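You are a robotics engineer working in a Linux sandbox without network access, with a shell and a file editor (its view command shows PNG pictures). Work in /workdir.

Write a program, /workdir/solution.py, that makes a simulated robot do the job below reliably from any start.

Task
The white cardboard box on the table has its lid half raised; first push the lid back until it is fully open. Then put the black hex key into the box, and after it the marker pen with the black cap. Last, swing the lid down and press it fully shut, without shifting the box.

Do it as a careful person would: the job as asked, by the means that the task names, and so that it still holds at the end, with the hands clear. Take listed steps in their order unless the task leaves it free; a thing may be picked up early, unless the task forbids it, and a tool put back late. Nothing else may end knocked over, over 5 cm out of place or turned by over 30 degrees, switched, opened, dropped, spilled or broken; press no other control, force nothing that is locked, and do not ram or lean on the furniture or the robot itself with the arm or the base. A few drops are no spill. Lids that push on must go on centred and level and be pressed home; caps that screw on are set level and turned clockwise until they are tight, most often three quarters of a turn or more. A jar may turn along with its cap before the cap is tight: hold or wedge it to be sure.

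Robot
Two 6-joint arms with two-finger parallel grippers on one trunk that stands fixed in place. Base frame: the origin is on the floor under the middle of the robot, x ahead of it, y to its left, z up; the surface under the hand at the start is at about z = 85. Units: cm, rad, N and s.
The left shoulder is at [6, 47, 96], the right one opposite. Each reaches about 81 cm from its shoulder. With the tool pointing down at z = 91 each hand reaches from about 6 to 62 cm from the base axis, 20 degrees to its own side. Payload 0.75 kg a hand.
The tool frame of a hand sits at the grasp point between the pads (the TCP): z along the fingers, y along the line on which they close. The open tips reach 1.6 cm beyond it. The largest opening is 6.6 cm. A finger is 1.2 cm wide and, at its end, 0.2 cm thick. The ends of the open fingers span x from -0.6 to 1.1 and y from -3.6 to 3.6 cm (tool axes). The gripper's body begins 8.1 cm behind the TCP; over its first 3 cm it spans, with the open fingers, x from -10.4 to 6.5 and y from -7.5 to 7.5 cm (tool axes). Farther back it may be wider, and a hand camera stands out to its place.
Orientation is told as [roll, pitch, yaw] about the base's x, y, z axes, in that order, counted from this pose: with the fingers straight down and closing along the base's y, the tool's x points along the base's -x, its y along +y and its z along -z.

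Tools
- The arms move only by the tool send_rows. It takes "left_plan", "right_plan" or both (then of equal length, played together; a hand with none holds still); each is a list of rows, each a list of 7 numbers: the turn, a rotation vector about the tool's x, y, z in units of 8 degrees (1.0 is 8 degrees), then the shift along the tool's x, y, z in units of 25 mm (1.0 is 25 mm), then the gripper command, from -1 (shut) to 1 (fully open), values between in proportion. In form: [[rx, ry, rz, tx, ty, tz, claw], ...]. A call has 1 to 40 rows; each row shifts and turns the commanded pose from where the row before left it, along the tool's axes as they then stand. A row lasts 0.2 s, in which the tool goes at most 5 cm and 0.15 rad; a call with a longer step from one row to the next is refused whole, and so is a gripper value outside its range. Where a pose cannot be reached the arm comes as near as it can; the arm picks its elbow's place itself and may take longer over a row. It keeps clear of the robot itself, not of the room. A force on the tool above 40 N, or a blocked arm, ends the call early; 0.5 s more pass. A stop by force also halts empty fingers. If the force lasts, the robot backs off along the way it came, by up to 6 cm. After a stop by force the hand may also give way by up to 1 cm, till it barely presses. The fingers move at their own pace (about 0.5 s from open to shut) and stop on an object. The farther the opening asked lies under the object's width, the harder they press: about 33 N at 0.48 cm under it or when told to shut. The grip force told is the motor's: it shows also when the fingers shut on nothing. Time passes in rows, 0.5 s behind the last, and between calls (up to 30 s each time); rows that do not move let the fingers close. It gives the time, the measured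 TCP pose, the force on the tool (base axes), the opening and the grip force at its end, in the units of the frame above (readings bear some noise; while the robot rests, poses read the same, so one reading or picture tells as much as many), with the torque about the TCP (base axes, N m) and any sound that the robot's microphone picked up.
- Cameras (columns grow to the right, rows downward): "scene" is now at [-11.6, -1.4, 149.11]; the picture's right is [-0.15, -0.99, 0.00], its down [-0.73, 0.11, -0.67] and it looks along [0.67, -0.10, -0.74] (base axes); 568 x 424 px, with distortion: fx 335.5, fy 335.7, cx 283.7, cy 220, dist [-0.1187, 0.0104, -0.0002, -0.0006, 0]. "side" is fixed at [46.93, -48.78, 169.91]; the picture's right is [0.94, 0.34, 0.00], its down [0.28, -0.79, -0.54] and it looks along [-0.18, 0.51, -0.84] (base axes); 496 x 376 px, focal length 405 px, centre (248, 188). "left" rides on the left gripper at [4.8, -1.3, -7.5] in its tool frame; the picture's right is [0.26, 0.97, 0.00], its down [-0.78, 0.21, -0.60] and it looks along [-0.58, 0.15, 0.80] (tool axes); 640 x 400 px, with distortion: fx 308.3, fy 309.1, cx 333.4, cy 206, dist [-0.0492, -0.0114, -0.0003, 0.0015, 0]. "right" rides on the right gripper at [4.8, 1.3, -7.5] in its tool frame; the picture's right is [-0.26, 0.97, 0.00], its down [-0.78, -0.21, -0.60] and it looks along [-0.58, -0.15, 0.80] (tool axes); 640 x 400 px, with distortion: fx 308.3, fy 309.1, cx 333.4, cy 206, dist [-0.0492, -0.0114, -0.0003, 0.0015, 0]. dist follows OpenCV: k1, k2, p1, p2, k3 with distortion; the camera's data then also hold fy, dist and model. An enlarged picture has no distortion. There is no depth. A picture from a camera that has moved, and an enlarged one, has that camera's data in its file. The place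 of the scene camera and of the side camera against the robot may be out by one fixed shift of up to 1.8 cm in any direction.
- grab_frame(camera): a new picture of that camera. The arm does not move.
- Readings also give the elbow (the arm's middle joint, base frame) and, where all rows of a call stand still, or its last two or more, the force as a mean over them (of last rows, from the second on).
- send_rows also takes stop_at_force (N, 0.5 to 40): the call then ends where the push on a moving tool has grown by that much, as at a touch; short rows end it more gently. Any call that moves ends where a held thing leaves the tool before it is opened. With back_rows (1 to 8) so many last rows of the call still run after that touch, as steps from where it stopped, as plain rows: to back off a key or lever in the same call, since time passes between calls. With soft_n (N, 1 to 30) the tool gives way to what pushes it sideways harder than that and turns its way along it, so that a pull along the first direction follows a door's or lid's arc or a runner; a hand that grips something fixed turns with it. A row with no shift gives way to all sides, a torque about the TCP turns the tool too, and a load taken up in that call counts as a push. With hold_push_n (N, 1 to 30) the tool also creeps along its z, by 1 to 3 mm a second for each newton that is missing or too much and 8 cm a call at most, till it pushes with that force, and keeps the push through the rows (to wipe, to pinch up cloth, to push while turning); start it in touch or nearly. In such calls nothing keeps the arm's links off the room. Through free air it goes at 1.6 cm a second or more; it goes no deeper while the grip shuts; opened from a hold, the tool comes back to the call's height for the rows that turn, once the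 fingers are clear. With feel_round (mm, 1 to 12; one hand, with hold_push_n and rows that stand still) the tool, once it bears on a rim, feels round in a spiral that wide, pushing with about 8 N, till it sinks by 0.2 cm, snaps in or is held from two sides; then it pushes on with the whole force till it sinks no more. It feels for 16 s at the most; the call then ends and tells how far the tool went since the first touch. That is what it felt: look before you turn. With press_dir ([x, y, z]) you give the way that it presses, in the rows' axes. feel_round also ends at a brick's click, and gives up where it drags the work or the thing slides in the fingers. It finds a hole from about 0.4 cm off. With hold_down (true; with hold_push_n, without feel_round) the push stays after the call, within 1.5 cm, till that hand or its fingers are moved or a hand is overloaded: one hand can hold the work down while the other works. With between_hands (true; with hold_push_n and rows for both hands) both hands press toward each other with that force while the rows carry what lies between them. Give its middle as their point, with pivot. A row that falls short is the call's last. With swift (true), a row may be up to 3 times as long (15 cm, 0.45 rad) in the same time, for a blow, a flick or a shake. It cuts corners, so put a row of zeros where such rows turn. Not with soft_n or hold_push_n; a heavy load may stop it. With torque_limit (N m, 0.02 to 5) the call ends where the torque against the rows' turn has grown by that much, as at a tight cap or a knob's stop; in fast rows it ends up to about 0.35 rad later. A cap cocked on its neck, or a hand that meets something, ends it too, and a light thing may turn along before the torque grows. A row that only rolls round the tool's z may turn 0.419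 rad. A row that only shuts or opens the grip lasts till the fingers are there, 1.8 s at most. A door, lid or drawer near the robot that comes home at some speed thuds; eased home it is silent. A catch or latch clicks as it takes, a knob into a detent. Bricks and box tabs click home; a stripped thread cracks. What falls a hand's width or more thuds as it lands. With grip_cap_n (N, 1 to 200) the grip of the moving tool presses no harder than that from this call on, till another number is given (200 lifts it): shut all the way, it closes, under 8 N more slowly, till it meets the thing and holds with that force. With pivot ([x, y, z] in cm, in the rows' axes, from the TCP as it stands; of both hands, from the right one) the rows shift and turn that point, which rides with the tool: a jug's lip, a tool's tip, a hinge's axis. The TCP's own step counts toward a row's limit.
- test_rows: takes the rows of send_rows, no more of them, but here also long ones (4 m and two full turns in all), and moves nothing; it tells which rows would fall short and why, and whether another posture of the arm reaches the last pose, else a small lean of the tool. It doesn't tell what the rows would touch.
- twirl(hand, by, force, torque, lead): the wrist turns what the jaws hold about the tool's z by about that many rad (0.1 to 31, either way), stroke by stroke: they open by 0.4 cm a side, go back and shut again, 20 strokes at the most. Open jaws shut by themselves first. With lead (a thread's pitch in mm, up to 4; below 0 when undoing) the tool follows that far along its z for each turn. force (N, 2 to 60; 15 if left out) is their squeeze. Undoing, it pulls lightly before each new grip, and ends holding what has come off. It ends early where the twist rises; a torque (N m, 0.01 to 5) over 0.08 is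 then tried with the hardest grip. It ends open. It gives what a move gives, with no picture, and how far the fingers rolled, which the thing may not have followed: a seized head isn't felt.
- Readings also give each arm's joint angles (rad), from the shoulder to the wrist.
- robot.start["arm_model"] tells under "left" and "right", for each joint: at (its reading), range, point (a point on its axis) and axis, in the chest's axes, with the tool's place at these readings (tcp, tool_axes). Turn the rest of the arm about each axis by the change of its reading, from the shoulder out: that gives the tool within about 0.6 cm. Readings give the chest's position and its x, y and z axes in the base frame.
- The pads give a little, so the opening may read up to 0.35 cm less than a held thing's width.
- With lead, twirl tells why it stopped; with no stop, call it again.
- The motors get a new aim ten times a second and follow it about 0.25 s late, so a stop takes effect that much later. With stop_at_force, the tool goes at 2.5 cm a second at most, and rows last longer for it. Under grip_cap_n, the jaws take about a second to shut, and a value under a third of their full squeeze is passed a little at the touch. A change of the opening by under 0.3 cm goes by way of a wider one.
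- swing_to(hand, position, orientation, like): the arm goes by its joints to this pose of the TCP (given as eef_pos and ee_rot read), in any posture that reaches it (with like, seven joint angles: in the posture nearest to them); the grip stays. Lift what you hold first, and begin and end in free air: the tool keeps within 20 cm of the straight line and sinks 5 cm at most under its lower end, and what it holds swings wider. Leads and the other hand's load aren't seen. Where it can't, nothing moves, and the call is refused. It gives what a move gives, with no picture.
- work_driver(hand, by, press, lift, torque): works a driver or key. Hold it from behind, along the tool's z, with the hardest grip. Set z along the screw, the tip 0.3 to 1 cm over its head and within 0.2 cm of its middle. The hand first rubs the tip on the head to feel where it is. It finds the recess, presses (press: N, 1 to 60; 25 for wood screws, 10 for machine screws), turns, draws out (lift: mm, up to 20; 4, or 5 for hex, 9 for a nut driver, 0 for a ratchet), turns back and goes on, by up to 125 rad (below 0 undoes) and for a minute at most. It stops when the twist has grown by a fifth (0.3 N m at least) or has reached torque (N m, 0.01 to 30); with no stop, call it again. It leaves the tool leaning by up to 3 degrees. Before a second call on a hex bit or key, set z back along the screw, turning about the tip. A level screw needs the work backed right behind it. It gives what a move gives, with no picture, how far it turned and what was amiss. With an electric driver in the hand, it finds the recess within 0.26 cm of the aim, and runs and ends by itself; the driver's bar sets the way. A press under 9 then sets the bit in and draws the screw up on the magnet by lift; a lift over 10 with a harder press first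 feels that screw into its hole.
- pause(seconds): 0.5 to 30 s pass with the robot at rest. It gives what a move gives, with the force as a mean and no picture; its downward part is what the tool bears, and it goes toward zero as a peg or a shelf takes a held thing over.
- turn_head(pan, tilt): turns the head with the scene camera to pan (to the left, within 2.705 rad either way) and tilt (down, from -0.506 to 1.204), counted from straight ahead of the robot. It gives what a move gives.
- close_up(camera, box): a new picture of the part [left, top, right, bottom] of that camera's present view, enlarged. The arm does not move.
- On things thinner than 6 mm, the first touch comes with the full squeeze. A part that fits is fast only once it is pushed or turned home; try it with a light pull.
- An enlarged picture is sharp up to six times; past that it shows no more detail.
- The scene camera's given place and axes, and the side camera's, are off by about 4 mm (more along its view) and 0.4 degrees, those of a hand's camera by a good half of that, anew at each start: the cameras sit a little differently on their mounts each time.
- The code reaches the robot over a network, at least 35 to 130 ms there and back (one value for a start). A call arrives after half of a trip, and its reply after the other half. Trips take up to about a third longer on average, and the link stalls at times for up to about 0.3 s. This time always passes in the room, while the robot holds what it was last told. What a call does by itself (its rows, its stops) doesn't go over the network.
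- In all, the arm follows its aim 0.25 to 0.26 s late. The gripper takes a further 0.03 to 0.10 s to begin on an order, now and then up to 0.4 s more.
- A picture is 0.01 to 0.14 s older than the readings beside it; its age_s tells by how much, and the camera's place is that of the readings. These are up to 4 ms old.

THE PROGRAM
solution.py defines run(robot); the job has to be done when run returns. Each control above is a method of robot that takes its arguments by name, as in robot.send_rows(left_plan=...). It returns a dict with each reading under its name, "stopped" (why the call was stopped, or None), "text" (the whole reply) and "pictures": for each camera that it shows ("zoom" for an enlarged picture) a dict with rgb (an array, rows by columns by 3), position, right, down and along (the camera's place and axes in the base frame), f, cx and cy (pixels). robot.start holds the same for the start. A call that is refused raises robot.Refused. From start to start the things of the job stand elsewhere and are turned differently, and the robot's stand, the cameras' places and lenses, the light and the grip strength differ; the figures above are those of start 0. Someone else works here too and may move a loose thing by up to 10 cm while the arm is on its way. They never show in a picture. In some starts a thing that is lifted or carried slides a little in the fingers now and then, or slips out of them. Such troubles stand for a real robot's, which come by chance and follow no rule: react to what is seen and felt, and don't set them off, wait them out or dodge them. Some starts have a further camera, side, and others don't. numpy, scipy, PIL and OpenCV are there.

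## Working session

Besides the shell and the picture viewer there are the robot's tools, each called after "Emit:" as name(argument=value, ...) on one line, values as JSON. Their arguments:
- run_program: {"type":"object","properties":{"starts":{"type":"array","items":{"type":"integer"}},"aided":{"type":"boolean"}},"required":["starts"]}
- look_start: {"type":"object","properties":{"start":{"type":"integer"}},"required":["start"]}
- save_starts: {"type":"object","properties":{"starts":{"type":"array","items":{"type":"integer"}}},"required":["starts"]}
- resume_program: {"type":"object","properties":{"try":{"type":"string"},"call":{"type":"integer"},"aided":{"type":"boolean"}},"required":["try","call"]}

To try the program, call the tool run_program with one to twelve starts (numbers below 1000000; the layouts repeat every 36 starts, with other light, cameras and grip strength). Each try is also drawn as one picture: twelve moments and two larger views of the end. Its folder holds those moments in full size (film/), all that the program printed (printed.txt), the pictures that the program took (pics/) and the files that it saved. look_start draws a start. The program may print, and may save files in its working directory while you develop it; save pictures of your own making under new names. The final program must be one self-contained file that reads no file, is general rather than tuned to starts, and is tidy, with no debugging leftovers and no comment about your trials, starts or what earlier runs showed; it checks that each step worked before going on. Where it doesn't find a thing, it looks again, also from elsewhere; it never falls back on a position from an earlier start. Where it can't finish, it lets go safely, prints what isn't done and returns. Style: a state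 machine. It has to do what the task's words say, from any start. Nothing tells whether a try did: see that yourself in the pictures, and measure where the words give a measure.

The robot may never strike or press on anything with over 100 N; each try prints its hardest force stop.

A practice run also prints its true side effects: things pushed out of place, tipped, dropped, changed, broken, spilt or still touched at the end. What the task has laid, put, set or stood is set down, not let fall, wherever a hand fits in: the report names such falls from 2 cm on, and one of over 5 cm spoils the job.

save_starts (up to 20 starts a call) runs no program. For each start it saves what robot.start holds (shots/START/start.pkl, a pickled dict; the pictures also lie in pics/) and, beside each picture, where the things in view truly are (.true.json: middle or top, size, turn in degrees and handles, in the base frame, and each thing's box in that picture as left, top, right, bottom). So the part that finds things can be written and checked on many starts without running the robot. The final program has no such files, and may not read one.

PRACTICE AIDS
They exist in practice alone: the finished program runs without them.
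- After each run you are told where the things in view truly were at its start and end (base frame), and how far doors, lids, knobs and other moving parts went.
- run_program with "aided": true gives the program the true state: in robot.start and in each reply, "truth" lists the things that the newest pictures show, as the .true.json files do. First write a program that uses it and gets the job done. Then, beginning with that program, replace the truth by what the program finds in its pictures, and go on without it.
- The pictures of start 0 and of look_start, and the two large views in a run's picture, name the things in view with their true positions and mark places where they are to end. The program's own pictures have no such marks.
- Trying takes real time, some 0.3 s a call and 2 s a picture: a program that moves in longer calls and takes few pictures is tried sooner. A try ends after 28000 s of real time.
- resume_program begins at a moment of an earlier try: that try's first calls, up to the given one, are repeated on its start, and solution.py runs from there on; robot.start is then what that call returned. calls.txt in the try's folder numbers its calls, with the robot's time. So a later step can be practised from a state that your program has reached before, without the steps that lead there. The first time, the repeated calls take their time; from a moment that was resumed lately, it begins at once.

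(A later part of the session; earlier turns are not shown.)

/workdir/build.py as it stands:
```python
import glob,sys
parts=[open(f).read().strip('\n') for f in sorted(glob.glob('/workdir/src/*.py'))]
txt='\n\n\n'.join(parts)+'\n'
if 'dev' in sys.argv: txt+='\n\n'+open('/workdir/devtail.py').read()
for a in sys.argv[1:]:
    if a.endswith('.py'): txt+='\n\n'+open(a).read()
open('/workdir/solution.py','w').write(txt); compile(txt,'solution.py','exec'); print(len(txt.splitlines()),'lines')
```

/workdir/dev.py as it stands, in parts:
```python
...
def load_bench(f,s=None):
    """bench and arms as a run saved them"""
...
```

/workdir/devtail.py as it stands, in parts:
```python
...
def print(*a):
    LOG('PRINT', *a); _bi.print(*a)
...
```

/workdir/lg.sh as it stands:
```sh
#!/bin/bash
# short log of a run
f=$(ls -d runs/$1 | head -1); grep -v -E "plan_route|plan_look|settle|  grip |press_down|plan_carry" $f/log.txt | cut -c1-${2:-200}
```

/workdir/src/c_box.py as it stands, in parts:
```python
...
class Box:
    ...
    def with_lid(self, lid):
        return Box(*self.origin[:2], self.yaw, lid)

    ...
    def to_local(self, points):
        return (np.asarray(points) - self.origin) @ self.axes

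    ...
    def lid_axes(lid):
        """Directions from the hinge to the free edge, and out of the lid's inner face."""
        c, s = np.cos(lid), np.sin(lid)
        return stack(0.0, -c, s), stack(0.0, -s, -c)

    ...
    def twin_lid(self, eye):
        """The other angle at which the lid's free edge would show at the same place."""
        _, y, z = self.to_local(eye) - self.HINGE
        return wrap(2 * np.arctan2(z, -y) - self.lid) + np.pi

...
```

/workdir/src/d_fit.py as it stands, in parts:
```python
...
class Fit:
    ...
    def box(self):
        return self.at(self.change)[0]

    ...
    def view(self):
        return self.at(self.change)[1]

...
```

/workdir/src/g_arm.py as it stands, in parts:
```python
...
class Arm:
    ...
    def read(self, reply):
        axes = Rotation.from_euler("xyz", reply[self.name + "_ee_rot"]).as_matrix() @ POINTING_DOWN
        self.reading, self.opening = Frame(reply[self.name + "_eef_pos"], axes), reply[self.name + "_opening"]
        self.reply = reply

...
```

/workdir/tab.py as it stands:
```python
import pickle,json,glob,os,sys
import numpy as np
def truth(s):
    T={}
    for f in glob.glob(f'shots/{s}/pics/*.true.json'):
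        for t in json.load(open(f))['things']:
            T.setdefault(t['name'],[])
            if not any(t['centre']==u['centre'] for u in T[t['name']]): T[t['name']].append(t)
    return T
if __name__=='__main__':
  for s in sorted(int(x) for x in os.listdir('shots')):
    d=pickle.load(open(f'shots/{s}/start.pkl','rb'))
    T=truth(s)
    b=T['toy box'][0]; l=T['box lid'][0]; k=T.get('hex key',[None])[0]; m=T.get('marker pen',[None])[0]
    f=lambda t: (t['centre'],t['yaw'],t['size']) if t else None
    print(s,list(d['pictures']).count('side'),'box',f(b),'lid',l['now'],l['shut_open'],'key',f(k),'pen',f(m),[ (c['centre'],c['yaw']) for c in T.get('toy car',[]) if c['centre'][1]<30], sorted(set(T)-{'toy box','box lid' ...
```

```bash
cd /workdir && python - <<'E'
p='/workdir/src/c_box.py'; s=open(p).read()
s=s.replace("_, y, z = self.to_local(eye) - self.HINGE\n","_, y, z = self.to_local(eye) - self.HINGE - self.LID * self.lid_axes(self.lid)[0]\n")
open(p,'w').write(s)
E
python - <<'E'
from dev import *
for f,l in (('015_start6/bench_086',151),('015_start12/bench_011',74)):
    b,_=load_bench(f'runs/{f}.pkl'); print(np.degrees(b.box.with_lid(np.radians(l)).twin_lid(b.view.position)))
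E
python build.py dev
```

```text
102.0189066388815
32.81641713116439
1907 lines
```

Emit:
run_program(starts=[6,11,7,12], aided=true)

```text
start 6: the program ran to its end; ended at 271 s after 166 calls; force stops 0; side effects: none; picture: runs/016_start6/film.png
truly, at the start (base frame, cm): box lid middle [45.2, 6.0, 99.7], turned to 74.9 degrees (shut 0.0, open 150.0); hex key middle [54.9, -5.9, 85.2], turned 166.0 degrees; toy box middle [41.3, 6.2, 89.3], turned -92.0 degrees; marker pen middle [46.6, -32.7, 85.9], turned 93.0 degrees; front right wheel middle [57.9, -12.7, 89.7], turned to 0.0 degrees (shut 0.0, open 360.0); front left wheel middle [42.3, 42.5, 87.8], turned to 0.1 degrees (shut 0.0, open 360.0); car roof middle [48.2, 46.1, 93.3], turned -90.0 degrees; car roof middle [64.7, -9.4, 94.1], turned -35.0 degrees
truly, at the end (base frame, cm): box lid middle [52.2, 5.8, 96.9], turned to 150.0 degrees (shut 0.0, open 150.0); hex key middle [54.9, -5.9, 85.2], turned 166.0 degrees; toy box middle [41.3, 6.2, 89.3], turned -92.0 degrees; marker pen middle [46.6, -32.7, 85.9], turned 93.0 degrees; car roof middle [48.2, 46.1, 93.3], turned -90.0 degrees; car roof middle [45.4, 59.9, 93.3], turned -91.0 degrees; front left wheel middle [42.3, 42.5, 87.8], turned to 0.1 degrees (shut 0.0, open 360.0); front left wheel middle [39.5, 56.3, 87.8], turned to 0.1 degrees (shut 0.0, open 360.0); toy car middle [46.9, 46.1, 90.4], turned -90.0 degrees; toy car middle [44.1, 59.9, 90.4], turned -91.0 degrees; rear left wheel middle [49.3, 56.2, 89.4], turned to 0.1 degrees (shut 0.0, open 360.0); rear left wheel middle [52.2, 42.4, 89.4], turned to 0.1 degrees (shut 0.0, open 360.0); front left wheel middle [55.6, 56.1, 90.5], turned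 to 0.3 degrees (shut 0.0, open 360.0); front left wheel middle [58.5, 42.5, 90.5], turned to 0.3 degrees (shut 0.0, open 360.0); direction switch middle [66.5, -56.5, 103.9], slid to -0.5 (shut -0.5, open 0.5); car roof middle [61.5, 59.7, 95.9], turned -91.0 degrees
truly, parts that move: box lid turns from 0 (shut) to 150 (open) degrees: 74.9 at the start, 74.9 to 150 on the way, 150 at the end; front right wheel turns from 0 (shut) to 360 (open) degrees: 0 at the start, 0 to 0 on the way, 0 at the end; front left wheel turns from 0 (shut) to 360 (open) degrees: 0.1 at the start, 0 to 0.1 on the way, 0.1 at the end; front left wheel turns from 0 (shut) to 360 (open) degrees: 0.1 at the start, 0.1 to 0.1 on the way, 0.1 at the end; rear left wheel turns from 0 (shut) to 360 (open) degrees: 0.1 at the start, 0 to 0.1 on the way, 0.1 at the end; front left wheel turns from 0 (shut) to 360 (open) degrees: 0.1 at the start, 0.1 to 0.1 on the way, 0.1 at the end; front left wheel turns from 0 (shut) to 360 (open) degrees: 0.3 at the start, 0.3 to 0.3 on the way, 0.3 at the end; rear left wheel turns from 0 (shut) to 360 (open) degrees: 0.1 at the start, 0.1 to 0.1 on the way, 0.1 at the end
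FETCH: no way found to carry the hex key
FETCH: no way found to carry the hex key
FETCH: no way found to carry the hex key
FETCH: no way found to carry the hex key
FETCH: no way found to carry the hex key
FETCH: no way found to carry the hex key
FETCH: no way found to carry the hex key
FETCH: no way found to carry the hex key
FETCH: no way found to carry the hex key
FETCH: no way found to carry the hex key
FETCH: no way found to carry the hex key
FETCH: no way found to carry the hex key
FETCH: no way found to carry the hex key
FETCH: no way found to carry the hex key
FETCH: no way found to carry the hex key
FETCH: no way found to carry the hex key
Giving up after too many tries at FETCH.
Not done: putting the hex key into the box, putting the marker pen into the box, pressing the lid shut.

start 11: the program ran to its end; ended at 851 s after 514 calls; force stops 0; side effects: none; picture: runs/016_start11/film.png
truly, at the start (base frame, cm): box lid middle [53.0, 6.6, 99.7], turned to 74.9 degrees (shut 0.0, open 150.0); hex key middle [51.9, -28.1, 85.2], turned 1.0 degrees; toy box middle [54.9, 10.0, 89.3], turned 151.0 degrees; marker pen middle [49.1, -33.6, 85.9], turned -172.0 degrees; front right wheel middle [44.6, 53.7, 87.8], turned to 0.1 degrees (shut 0.0, open 360.0); car roof middle [50.4, 49.9, 93.3], turned -91.0 degrees; toy car middle [49.1, 49.9, 90.4], turned -91.0 degrees; front left wheel middle [44.4, 46.3, 87.8], turned to 0.1 degrees (shut 0.0, open 360.0); rear right wheel middle [54.5, 53.5, 89.4], turned to 0.1 degrees (shut 0.0, open 360.0); rear left wheel middle [54.3, 46.1, 89.4], turned to 0.1 degrees (shut 0.0, open 360.0); front right wheel middle [60.8, 53.5, 90.5], turned to 0.3 degrees (shut 0.0, open 360.0);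 car roof middle [53.2, 36.1, 93.3], turned -90.0 degrees
truly, at the end (base frame, cm): box lid middle [55.1, 10.5, 93.6], turned to -0.0 degrees (shut 0.0, open 150.0); hex key middle [54.9, 11.1, 85.6], turned -40.0 degrees; toy box middle [54.8, 10.0, 89.3], turned 151.0 degrees; marker pen middle [51.3, 8.3, 86.2], turned 139.0 degrees; car roof middle [50.4, 49.9, 93.3], turned -91.0 degrees; front left wheel middle [44.4, 46.3, 87.8], turned to 0.1 degrees (shut 0.0, open 360.0); toy car middle [49.1, 49.9, 90.4], turned -91.0 degrees; car roof middle [53.2, 36.1, 93.3], turned -90.0 degrees; rear left wheel middle [54.3, 46.1, 89.4], turned to 0.1 degrees (shut 0.0, open 360.0); front left wheel middle [47.3, 32.5, 87.8], turned to 0.1 degrees (shut 0.0, open 360.0); toy car middle [51.9, 36.1, 90.4], turned -90.0 degrees; front left wheel middle [60.6, 46.1, 90.5], turned to 0.3 degrees (shut 0.0, open 360.0); rear left wheel middle [57.2, 32.4, 89.4], turned to 0.1 degrees (shut 0.0, open 360.0); car roof middle [66.5, 49.7, 95.9], turned -91.0 degrees; toy car middle [65.2, 49.7, 93.0], turned -91.0 degrees; bonnet screw middle [64.7, 36.1, 93.3], turned -90.0 degrees
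truly, parts that move: box lid turns from 0 (shut) to 150 (open) degrees: 74.9 at the start, -0 to 150 on the way, -0 at the end; front right wheel turns from 0 (shut) to 360 (open) degrees: 0.1 at the start, 0.1 to 0.1 on the way, 0.1 at the end; front left wheel turns from 0 (shut) to 360 (open) degrees: 0.1 at the start, 0 to 0.1 on the way, 0.1 at the end; rear right wheel turns from 0 (shut) to 360 (open) degrees: 0.1 at the start, 0 to 0.1 on the way, 0 at the end; rear left wheel turns from 0 (shut) to 360 (open) degrees: 0.1 at the start, 0 to 0.1 on the way, 0.1 at the end; front right wheel turns from 0 (shut) to 360 (open) degrees: 0.3 at the start, 0.3 to 0.3 on the way, 0.3 at the end; front right wheel turns from 0 (shut) to 360 (open) degrees: 0.1 at the start, 0 to 0.1 on the way, 0 at the end; front left wheel turns from 0 (shut) to 360 (open) degrees: 0.1 at the start, 0.1 to 0.1 on the way, 0.1 at the end
The hex key lies in the box.
The marker pen lies in the box.
CLOSE: the left arm fell short of its path
Done: key and pen are in the box, its lid is shut.

start 7: the program ran to its end; ended at 1406 s after 877 calls; force stops 0; side effects: hex key was dropped, not set down; hex key was let fall 11 cm into its place; picture: runs/016_start7/film.png
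truly, at the start (base frame, cm): box lid middle [43.5, 9.8, 99.7], turned to 74.9 degrees (shut 0.0, open 150.0); hex key middle [44.0, -4.1, 85.2], turned 82.0 degrees; toy box middle [43.0, 13.7, 89.3], turned -172.0 degrees; marker pen middle [36.7, -33.5, 85.9], turned 83.0 degrees; front left wheel middle [42.3, 32.5, 87.8], turned to 0.1 degrees (shut 0.0, open 360.0); bonnet screw middle [43.5, 36.2, 90.7], turned -90.0 degrees; car roof middle [48.2, 36.1, 93.3], turned -90.0 degrees; toy car middle [46.9, 36.2, 90.4], turned -90.0 degrees; rear left wheel middle [52.2, 32.4, 89.4], turned to 0.1 degrees (shut 0.0, open 360.0); front right wheel middle [57.9, -22.7, 89.7], turned to 0.0 degrees (shut 0.0, open 360.0); bonnet screw middle [61.8, -23.5, 92.3], turned -35.0 degrees; front left wheel middle [39.4, 46.3, 87.8], turned to 0.1 degrees (shut 0.0, open 360.0); car roof middle [64.7, -19.4, 94.1], turned -35.0 degrees; roof screw middle [65.1, -18.8, 94.2], turned -35.0 degrees; front left wheel middle [58.5, 32.5, 90.5], turned to 0.3 degrees (shut 0.0, open 360.0)
truly, at the end (base frame, cm): box lid middle [44.5, 2.9, 96.9], turned to 150.0 degrees (shut 0.0, open 150.0); hex key middle [32.2, -11.5, 85.2], turned -68.0 degrees; toy box middle [43.0, 13.7, 89.3], turned -172.0 degrees; marker pen middle [36.9, -33.4, 85.9], turned 82.0 degrees; car roof middle [45.4, 49.9, 93.3], turned -91.0 degrees; roof screw middle [46.0, 49.9, 93.5], turned -91.0 degrees; front left wheel middle [39.4, 46.3, 87.8], turned to 0.1 degrees (shut 0.0, open 360.0); toy car middle [44.1, 49.9, 90.4], turned -91.0 degrees; bonnet screw middle [43.5, 36.2, 90.7], turned -90.0 degrees; car roof middle [48.2, 36.1, 93.3], turned -90.0 degrees; roof screw middle [48.8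, 36.1, 93.5], turned -90.0 degrees; rear left wheel middle [49.3, 46.2, 89.4], turned to 0.1 degrees (shut 0.0, open 360.0); toy car middle [46.9, 36.2, 90.4], turned -90.0 degrees; front left wheel middle [42.3, 32.5, 87.8], turned to 0.1 degrees (shut 0.0, open 360.0); front left wheel middle [55.6, 46.1, 90.5], turned to 0.3 degrees (shut 0.0, open 360.0); car roof middle [61.5, 49.7, 95.9], turned -91.0 degrees
truly, parts that move: box lid turns from 0 (shut) to 150 (open) degrees: 74.9 at the start, 74.9 to 150 on the way, 150 at the end; front left wheel turns from 0 (shut) to 360 (open) degrees: 0.1 at the start, 0.1 to 0.1 on the way, 0.1 at the end; rear left wheel turns from 0 (shut) to 360 (open) degrees: 0.1 at the start, 0.1 to 0.1 on the way, 0.1 at the end; front right wheel turns from 0 (shut) to 360 (open) degrees: 0 at the start, 0 to 0 on the way, 0 at the end; front left wheel turns from 0 (shut) to 360 (open) degrees: 0.1 at the start, 0.1 to 0.1 on the way, 0.1 at the end; front left wheel turns from 0 (shut) to 360 (open) degrees: 0.3 at the start, 0.3 to 0.3 on the way, 0.3 at the end; rear left wheel turns from 0 (shut) to 360 (open) degrees: 0.1 at the start, 0.1 to 0.1 on the way, 0.1 at the end; rear left wheel turns from 0 (shut) to 360 (open) degrees: 0.1 at the start, 0.1 to 0.1 on the way, 0.1 at the end
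FETCH: the hex key is no longer under the hand
SET_DOWN: the right hand does not get down with the marker pen
SET_DOWN: the left arm stopped: stopped in row 3 (left hand): the held thing left the tool; the commanded pose is now the measured one
The hex key was not found.
The hex key was not found.
The hex key was not found.
The hex key was not found.
The hex key was not found.
The hex key was not found.
FETCH: no way found to carry the hex key
FETCH: no way found to carry the hex key
FETCH: no way found to carry the hex key
FETCH: no way found to carry the hex key
FETCH: no way found to carry the hex key
FETCH: no way found to carry the hex key
FETCH: no way found to carry the hex key
FETCH: no way found to carry the hex key
FETCH: no way found to carry the hex key
FETCH: no way found to carry the hex key
FETCH: no way found to carry the hex key
FETCH: no way found to carry the hex key
Giving up after too many tries at FETCH.
Not done: putting the hex key into the box, putting the marker pen into the box, pressing the lid shut.

start 12: the program ran to its end; ended at 874 s after 534 calls; force stops 0; side effects: none; picture: runs/016_start12/film.png
truly, at the start (base frame, cm): box lid middle [48.4, 8.5, 99.7], turned to 74.9 degrees (shut 0.0, open 150.0); hex key middle [54.2, -6.9, 85.2], turned 7.0 degrees; toy box middle [52.3, 8.2, 89.3], turned 86.0 degrees; marker pen middle [54.0, -25.9, 85.9], turned 14.0 degrees; car roof middle [50.4, 49.9, 93.3], turned -91.0 degrees; toy car middle [49.1, 49.9, 90.4], turned -91.0 degrees; front left wheel middle [44.4, 46.3, 87.8], turned to 0.1 degrees (shut 0.0, open 360.0); rear right wheel middle [54.4, 53.5, 89.4], turned to 0.1 degrees (shut 0.0, open 360.0); rear left wheel middle [54.3, 46.2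, 89.4], turned to 0.1 degrees (shut 0.0, open 360.0); front right wheel middle [60.8, 53.5, 90.5], turned to 0.3 degrees (shut 0.0, open 360.0)
truly, at the end (base frame, cm): box lid middle [52.5, 8.2, 93.6], turned to -0.0 degrees (shut 0.0, open 150.0); hex key middle [53.1, 8.9, 85.6], turned -99.0 degrees; toy box middle [52.0, 8.2, 89.3], turned 88.0 degrees; marker pen middle [51.8, 8.3, 86.7], turned -90.0 degrees; car roof middle [50.4, 49.9, 93.3], turned -91.0 degrees; front left wheel middle [44.4, 46.3, 87.8], turned to 0.1 degrees (shut 0.0, open 360.0); toy car middle [49.1, 49.9, 90.4], turned -91.0 degrees; car roof middle [53.2, 36.1, 93.3], turned -90.0 degrees; front left wheel middle [47.3, 32.5, 87.8], turned to 0.1 degrees (shut 0.0, open 360.0); rear left wheel middle [54.3, 46.2, 89.4], turned to 0.1 degrees (shut 0.0, open 360.0); toy car middle [51.9, 36.2, 90.4], turned -90.0 degrees; bonnet screw middle [61.8, 49.8, 93.3], turned -91.0 degrees; front left wheel middle [60.6, 46.1, 90.5], turned to 0.3 degrees (shut 0.0, open 360.0); rear left wheel middle [57.2, 32.4, 89.4], turned to 0.1 degrees (shut 0.0, open 360.0); car roof middle [66.5, 49.7, 95.9], turned -91.0 degrees; bonnet screw middle [64.6, 36.2, 93.3], turned -90.0 degrees
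truly, parts that move: box lid turns from 0 (shut) to 150 (open) degrees: 74.9 at the start, -0 to 150 on the way, -0 at the end; front left wheel turns from 0 (shut) to 360 (open) degrees: 0.1 at the start, 0 to 0.1 on the way, 0 at the end; rear right wheel turns from 0 (shut) to 360 (open) degrees: 0.1 at the start, 0 to 0.1 on the way, 0 at the end; rear left wheel turns from 0 (shut) to 360 (open) degrees: 0.1 at the start, 0 to 0.1 on the way, 0.1 at the end; front right wheel turns from 0 (shut) to 360 (open) degrees: 0.3 at the start, 0 to 0.3 on the way, 0 at the end; front left wheel turns from 0 (shut) to 360 (open) degrees: 0.1 at the start, 0.1 to 0.1 on the way, 0.1 at the end; front left wheel turns from 0 (shut) to 360 (open) degrees: 0.1 at the start, 0.1 to 0.1 on the way, 0.1 at the end; rear left wheel turns from 0 (shut) to 360 (open) degrees: 0.1 at the start, 0.1 to 0.1 on the way, 0.1 at the end
SET_DOWN: the right arm stopped: stopped in row 1 (right hand): the held thing left the tool; the commanded pose is now the measured one
SET_DOWN: the right arm stopped: stopped in row 1 (right hand): the held thing left the tool; the commanded pose is now the measured one
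The hex key lies in the box.
The marker pen lies in the box.
Done: key and pen are in the box, its lid is shut.
```

```bash
cd /workdir; ./lg.sh 016_start6 150 | grep -v -E "learn|calibrate" | head -42; echo; ./lg.sh 016_start7 150 | grep -v -E "learn|calibrate|measure_box|  find (hex|marker)" | head -120
```

```text
[  0     0s] start ========== cpu 0
[  7    11s] survey ========== cpu 0
[  9    11s]   measure_box box [42.42  7.44] yaw 267.9 lid 74.8 | err [1.12 1.24] -0.1 true lid 74.9 q 0.85 cam [-0.   -0.    0.   -0.   -0.    0.23] 
[ 10    11s]   find marker pen [ 47.6 -31.4] yaw 91 side 1 sc 0.99 | err [1.  1.3] -2 z 85.9 (0.8s)
[ 13    11s]   find hex key [102.51 -60.92] yaw 349 side -1 sc 0.78 | err [ 47.98 -53.52] -177 z 85.2 (5.0s)
[ 13    11s] next_action marker pen [ 47.6 -31.4] yaw 91 side 1 sc 0.99 | err [1.  1.3] -2 z 85.9 ; hex key [102.51 -60.92] yaw 349 side -1 sc 0.78 | 
[ 13    11s]   plan hex key lid 150 None (0.0s)
[ 13    11s]   plan hex key lid 75 None (0.0s)
[ 13    11s]   plan marker pen lid 150 r cost 1.84 grip [ 0.53 -0.29 -0.04  1.88] spot [43.16  6.4 ] (1.8s)
[ 13    11s] open_lid ========== cpu 10
[ 13    11s]   plan_stroke left to 135 cost 0.30 open 0.0 n [ 1.24  0.52 -0.11 -8.51  7.78  0.    0.03 -0.02  0.05] (1.7s)
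[ 58    86s] survey ========== cpu 22
[ 66    95s]   measure_box box [42.42  7.43] yaw 268.0 lid 150.9 | err [1.12 1.23] -0.0 true lid 150.0 q 0.83 cam [ 0.  0. -0. -0. -0. -0.] (1.1s)
[ 67    95s]   find marker pen [ 47.6  -31.45] yaw 91 side 1 sc 0.98 | err [1.   1.25] -2 z 85.9 (0.8s)
[ 70    95s]   find None (4.8s)
[ 70    95s] next_action marker pen [ 47.6  -31.45] yaw 91 side 1 sc 0.98 | err [1.   1.25] -2 z 85.9 ; hex key [102.51 -60.92] yaw 349 side -1 sc 0.7
[ 70    95s]   plan hex key lid 150 None (0.0s)
[ 70    95s]   plan hex key lid 85 None (0.0s)
[ 70    95s] fetch ========== cpu 31
[ 70    95s] PRINT FETCH: no way found to carry the hex key
[ 70    95s] recover ========== cpu 31
[ 70    95s] survey ========== cpu 31
[ 72    95s]   measure_box box [42.42  7.43] yaw 268.0 lid 150.8 | err [1.12 1.23] -0.0 true lid 150.0 q 0.83 cam [ 0.  0. -0. -0. -0. -0.] (1.0s)
[ 73    95s]   find marker pen [ 47.67 -31.45] yaw 92 side 1 sc 0.98 | err [1.07 1.25] -1 z 85.9 (0.8s)
[ 76    95s]   find hex key [102.63 -60.9 ] yaw 349 side -1 sc 0.78 | err [ 48.1  -53.49] -177 z 85.2 (5.2s)
[ 76    95s] next_action marker pen [ 47.67 -31.45] yaw 92 side 1 sc 0.98 | err [1.07 1.25] -1 z 85.9 ; hex key [102.63 -60.9 ] yaw 349 side -1 sc 0.7
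[ 76    95s]   plan hex key lid 150 None (0.0s)
[ 76    95s]   plan hex key lid 85 None (0.0s)
[ 76    95s] fetch ========== cpu 40
[ 76    95s] PRINT FETCH: no way found to carry the hex key
[ 76    95s] recover ========== cpu 40
[ 76    95s] survey ========== cpu 40
[ 78    95s]   measure_box box [42.43  7.43] yaw 268.0 lid 150.9 | err [1.13 1.23] -0.0 true lid 150.0 q 0.84 cam [ 0.  0. -0. -0. -0. -0.] (1.1s)
[ 79    95s]   find marker pen [ 47.58 -31.48] yaw 91 side 1 sc 0.98 | err [0.98 1.22] -2 z 85.9 (0.8s)
[ 82    95s]   find hex key [102.66 -61.02] yaw 348 side -1 sc 0.78 | err [ 48.13 -53.62] -178 z 85.2 (5.1s)
[ 82    95s] next_action marker pen [ 47.58 -31.48] yaw 91 side 1 sc 0.98 | err [0.98 1.22] -2 z 85.9 ; hex key [102.66 -61.02] yaw 348 side -1 sc 0.7
[ 82    95s]   plan hex key lid 150 None (0.0s)
[ 82    95s]   plan hex key lid 85 None (0.0s)
[ 82    95s] fetch ========== cpu 49
[ 82    95s] PRINT FETCH: no way found to carry the hex key
[ 82    95s] recover ========== cpu 49
[ 82    95s] survey ========== cpu 49

[  0     0s] start ========== cpu 0
[  7    11s] survey ========== cpu 0
[ 11    11s] next_action marker pen [ 36.88 -34.72] yaw 82 side 1 sc 1.00 | err [ 0.18 -1.22] -1 z 85.9 ; hex key [45.89 -5.72] yaw 81 side 1 sc 1.00 
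[ 11    11s]   plan hex key lid 150 rl cost 3.85 grip [ 0.45 -0.35 -0.01  1.63] spot [ 39.17 -15.19] (18.0s)
[ 11    11s]   plan hex key lid 75 r'l cost 3.66 grip [ 0.19 -0.18 -0.01  1.52] spot [ 38.81 -13.26] (18.6s)
[ 11    11s] fetch ========== cpu 41
[ 29    71s]   look_for hex key [45.85 -5.56] yaw 82 side 1 sc 0.97 | err [ 0.32 -1.25] -0 z 85.2 (0.1s)
[ 36    82s]   find_again None (0.0s)
[ 36    82s] PRINT FETCH: the hex key is no longer under the hand
[ 36    82s] recover ========== cpu 48
[ 36    82s] survey ========== cpu 48
[ 51    98s] next_action marker pen [ 36.93 -34.7 ] yaw 82 side 1 sc 0.99 | err [ 0.23 -1.2 ] -1 z 85.9 ; hex key [53.12 -8.63] yaw 94 side 1 sc 1.00 
[ 51    98s]   plan hex key lid 150 rl cost 5.47 grip [ 0.06 -0.26 -0.07  0.67] spot [ 41.51 -16.56] (16.8s)
[ 51    98s]   plan hex key lid 75 r'l cost 4.03 grip [ 0.67 -0.45 -0.09  0.61] spot [ 38.88 -14.64] (17.6s)
[ 51    98s] fetch ========== cpu 87
[ 60   144s]   look_for hex key [53.17 -8.55] yaw 96 side 1 sc 1.00 | err [ 0.42 -1.49] 1 z 85.2 (0.2s)
[ 68   157s]   find_again hex key [53.32 -8.68] yaw 96 side 1 sc 0.90 | err [ 0.58 -1.61] 1 z 85.2 (0.0s)
[ 68   157s]   line_up [ 0.14  0.01  0.   -0.  ] (0.0s)
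[ 73   164s]   height right 0.03 (0.0s)
[ 79   174s] set_down ========== cpu 91
[ 95   198s]   height right 0.30 (0.0s)
[ 99   204s] survey ========== cpu 94
[113   218s] next_action marker pen [ 36.91 -34.72] yaw 82 side 1 sc 1.00 | err [ 0.21 -1.22] -1 z 85.9 ; hex key [ 38.6  -15.14] yaw 305 side 1 sc 1.
[113   218s]   plan hex key lid 150 l cost 2.56 grip [ 0.55 -0.65  0.03  0.43] spot [45.28 12.16] (19.6s)
[113   218s]   plan marker pen lid 150 rl cost 6.54 grip [0.47 0.41 0.35 0.6 ] spot [ 43.32 -12.19] (11.7s)
[113   218s]   plan marker pen lid 75 r'l cost 5.01 grip [0.25 0.46 0.01 0.81] spot [ 40.13 -10.05] (12.9s)
[113   218s] fetch ========== cpu 143
[121   263s]   look_for marker pen [ 37.19 -34.91] yaw 83 side 1 sc 0.97 | err [ 0.49 -1.41] 0 z 85.9 (0.1s)
[128   273s]   find_again marker pen [ 37.04 -35.04] yaw 82 side 1 sc 0.99 | err [ 0.34 -1.54] -1 z 85.9 (0.0s)
[128   273s]   line_up [-0.16  0.02  0.   -0.02] (0.1s)
[133   281s]   height right 0.12 (0.0s)
[139   290s] set_down ========== cpu 147
[161   321s]   height right 0.98 (0.0s)
[161   321s] PRINT SET_DOWN: the right hand does not get down with the marker pen
[161   321s] recover ========== cpu 149
[161   321s] retrace right 12 -> 8
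[180   349s]   height right 1.10 (0.0s)
[184   354s] survey ========== cpu 150
[197   366s] next_action marker pen [ 37.15 -34.62] yaw 81 side 1 sc 1.00 | err [ 0.25 -1.22] -1 z 85.9 ; hex key [ 38.24 -16.06] yaw 306 side 1 sc 1.
[197   366s]   plan marker pen lid 150 rl cost 4.59 grip [ 0.86 -0.07 -0.04  1.64] spot [ 41.88 -12.21] (10.1s)
[197   366s]   plan marker pen lid 75 r'l cost 5.18 grip [ 0.53  0.2  -0.23  0.44] spot [ 44.62 -11.99] (13.7s)
[197   366s] open_lid ========== cpu 178
[197   366s]   plan_stroke left to 135 cost 0.31 open 0.0 n [ 0.1   0.39 -0.38  3.43  8.11 -0.01  0.04  0.04 -0.81] (1.6s)
[233   445s] survey ========== cpu 188
[244   455s] next_action marker pen [ 37.15 -34.64] yaw 81 side 1 sc 1.00 | err [ 0.25 -1.24] -1 z 85.9 ; hex key [ 38.25 -16.04] yaw 306 side 1 sc 1.
[244   455s]   plan hex key lid 150 l cost 1.86 grip [ 0.54 -0.61 -0.02  0.67] spot [44.83 11.69] (4.0s)
[244   455s] fetch ========== cpu 197
[260   487s]   look_for hex key [ 38.02 -17.43] yaw 306 side 1 sc 0.99 | err [ 0.16 -2.5 ] -1 z 85.2 (0.1s)
[268   499s]   find_again hex key [ 37.81 -17.58] yaw 306 side 1 sc 0.90 | err [-0.06 -2.65] -1 z 85.2 (0.0s)
[268   499s]   line_up [-0.22 -0.17  0.    0.01] (0.1s)
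[277   510s]   height left 0.55 (0.0s)
[283   519s] set_down ========== cpu 203
[285   522s] TEXT heard: thud
[286   524s] TEXT stopped in row 3 (left hand): the held thing left the tool; the commanded pose is now the measured one
[286   524s] PRINT SET_DOWN: the left arm stopped: stopped in row 3 (left hand): the held thing left the tool; the commanded pose is now the measured 
[286   524s] recover ========== cpu 204
[287   525s] retrace left 9 -> 9
[291   530s] survey ========== cpu 204
[306   546s]   find None (4.7s)
[306   546s] next_action marker pen [ 37.15 -34.61] yaw 81 side 1 sc 1.00 | err [ 0.25 -1.21] -1 z 85.9
[306   546s] search ========== cpu 212
[313   564s]   look_for None (0.3s)
[321   576s]   look_for None (0.2s)
[337   600s]   look_for None (0.1s)
[343   608s]   look_for None (0.2s)
[349   617s]   look_for None (0.2s)
[362   635s]   look_for None (0.1s)
[362   635s] PRINT The hex key was not found.
[362   635s] raise_lid ========== cpu 220
[362   635s]   plan_stroke right to 85 cost 0.53 open 0.0 n [-1.48 -0.32  0.89  3.94  8.69  0.08  0.29  0.05 -0.8 ] (1.5s)
[408   701s] survey ========== cpu 228
[421   712s]   find None (4.9s)
[421   712s] next_action marker pen [ 37.15 -34.58] yaw 81 side 1 sc 1.00 | err [ 0.25 -1.18] -1 z 85.9
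[421   712s] search ========== cpu 236
[428   730s]   look_for None (0.3s)
[436   742s]   look_for None (0.1s)
[442   751s]   look_for None (0.2s)
[451   765s]   look_for None (0.4s)
[464   785s]   look_for None (0.2s)
[470   793s]   look_for None (0.1s)
[483   812s]   look_for None (0.2s)
[483   812s] PRINT The hex key was not found.
[483   812s] survey ========== cpu 244
[496   823s]   find None (4.8s)
[496   823s] next_action marker pen [ 37.15 -34.62] yaw 81 side 1 sc 1.00 | err [ 0.25 -1.22] -1 z 85.9
[496   823s] search ========== cpu 252
[503   841s]   look_for None (0.3s)
[509   850s]   look_for None (0.2s)
[519   866s]   look_for None (0.4s)
[532   885s]   look_for None (0.2s)
[538   893s]   look_for None (0.2s)
[551   912s]   look_for None (0.3s)
[551   912s] PRINT The hex key was not found.
[551   912s] survey ========== cpu 261
[563   922s]   find None (4.5s)
[563   922s] next_action marker pen [ 37.16 -34.66] yaw 81 side 1 sc 1.00 | err [ 0.26 -1.26] -1 z 85.9
[563   922s] search ========== cpu 268
[570   939s]   look_for None (0.3s)
[580   954s]   look_for None (0.2s)
[589   968s]   look_for None (0.3s)
[602   988s]   look_for None (0.2s)
[608   995s]   look_for None (0.2s)
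[621  1015s]   look_for None (0.3s)
[621  1015s] PRINT The hex key was not found.
[621  1015s] survey ========== cpu 277
[634  1026s]   find None (5.3s)
[634  1026s] next_action marker pen [ 37.13 -34.57] yaw 81 side 1 sc 1.00 | err [ 0.23 -1.17] -1 z 85.9
[634  1026s] search ========== cpu 285
[641  1045s]   look_for None (0.3s)
[647  1053s]   look_for None (0.3s)
[655  1066s]   look_for None (0.4s)
[667  1085s]   look_for None (0.2s)
[673  1093s]   look_for None (0.2s)
[685  1111s]   look_for None (0.4s)
[685  1111s] PRINT The hex key was not found.
[685  1111s] survey ========== cpu 294
[697  1122s]   find None (3.9s)
[697  1122s] next_action marker pen [ 37.14 -34.6 ] yaw 81 side 1 sc 1.00 | err [ 0.24 -1.2 ] -1 z 85.9
[697  1122s] search ========== cpu 300
[704  1137s]   look_for None (0.3s)
```

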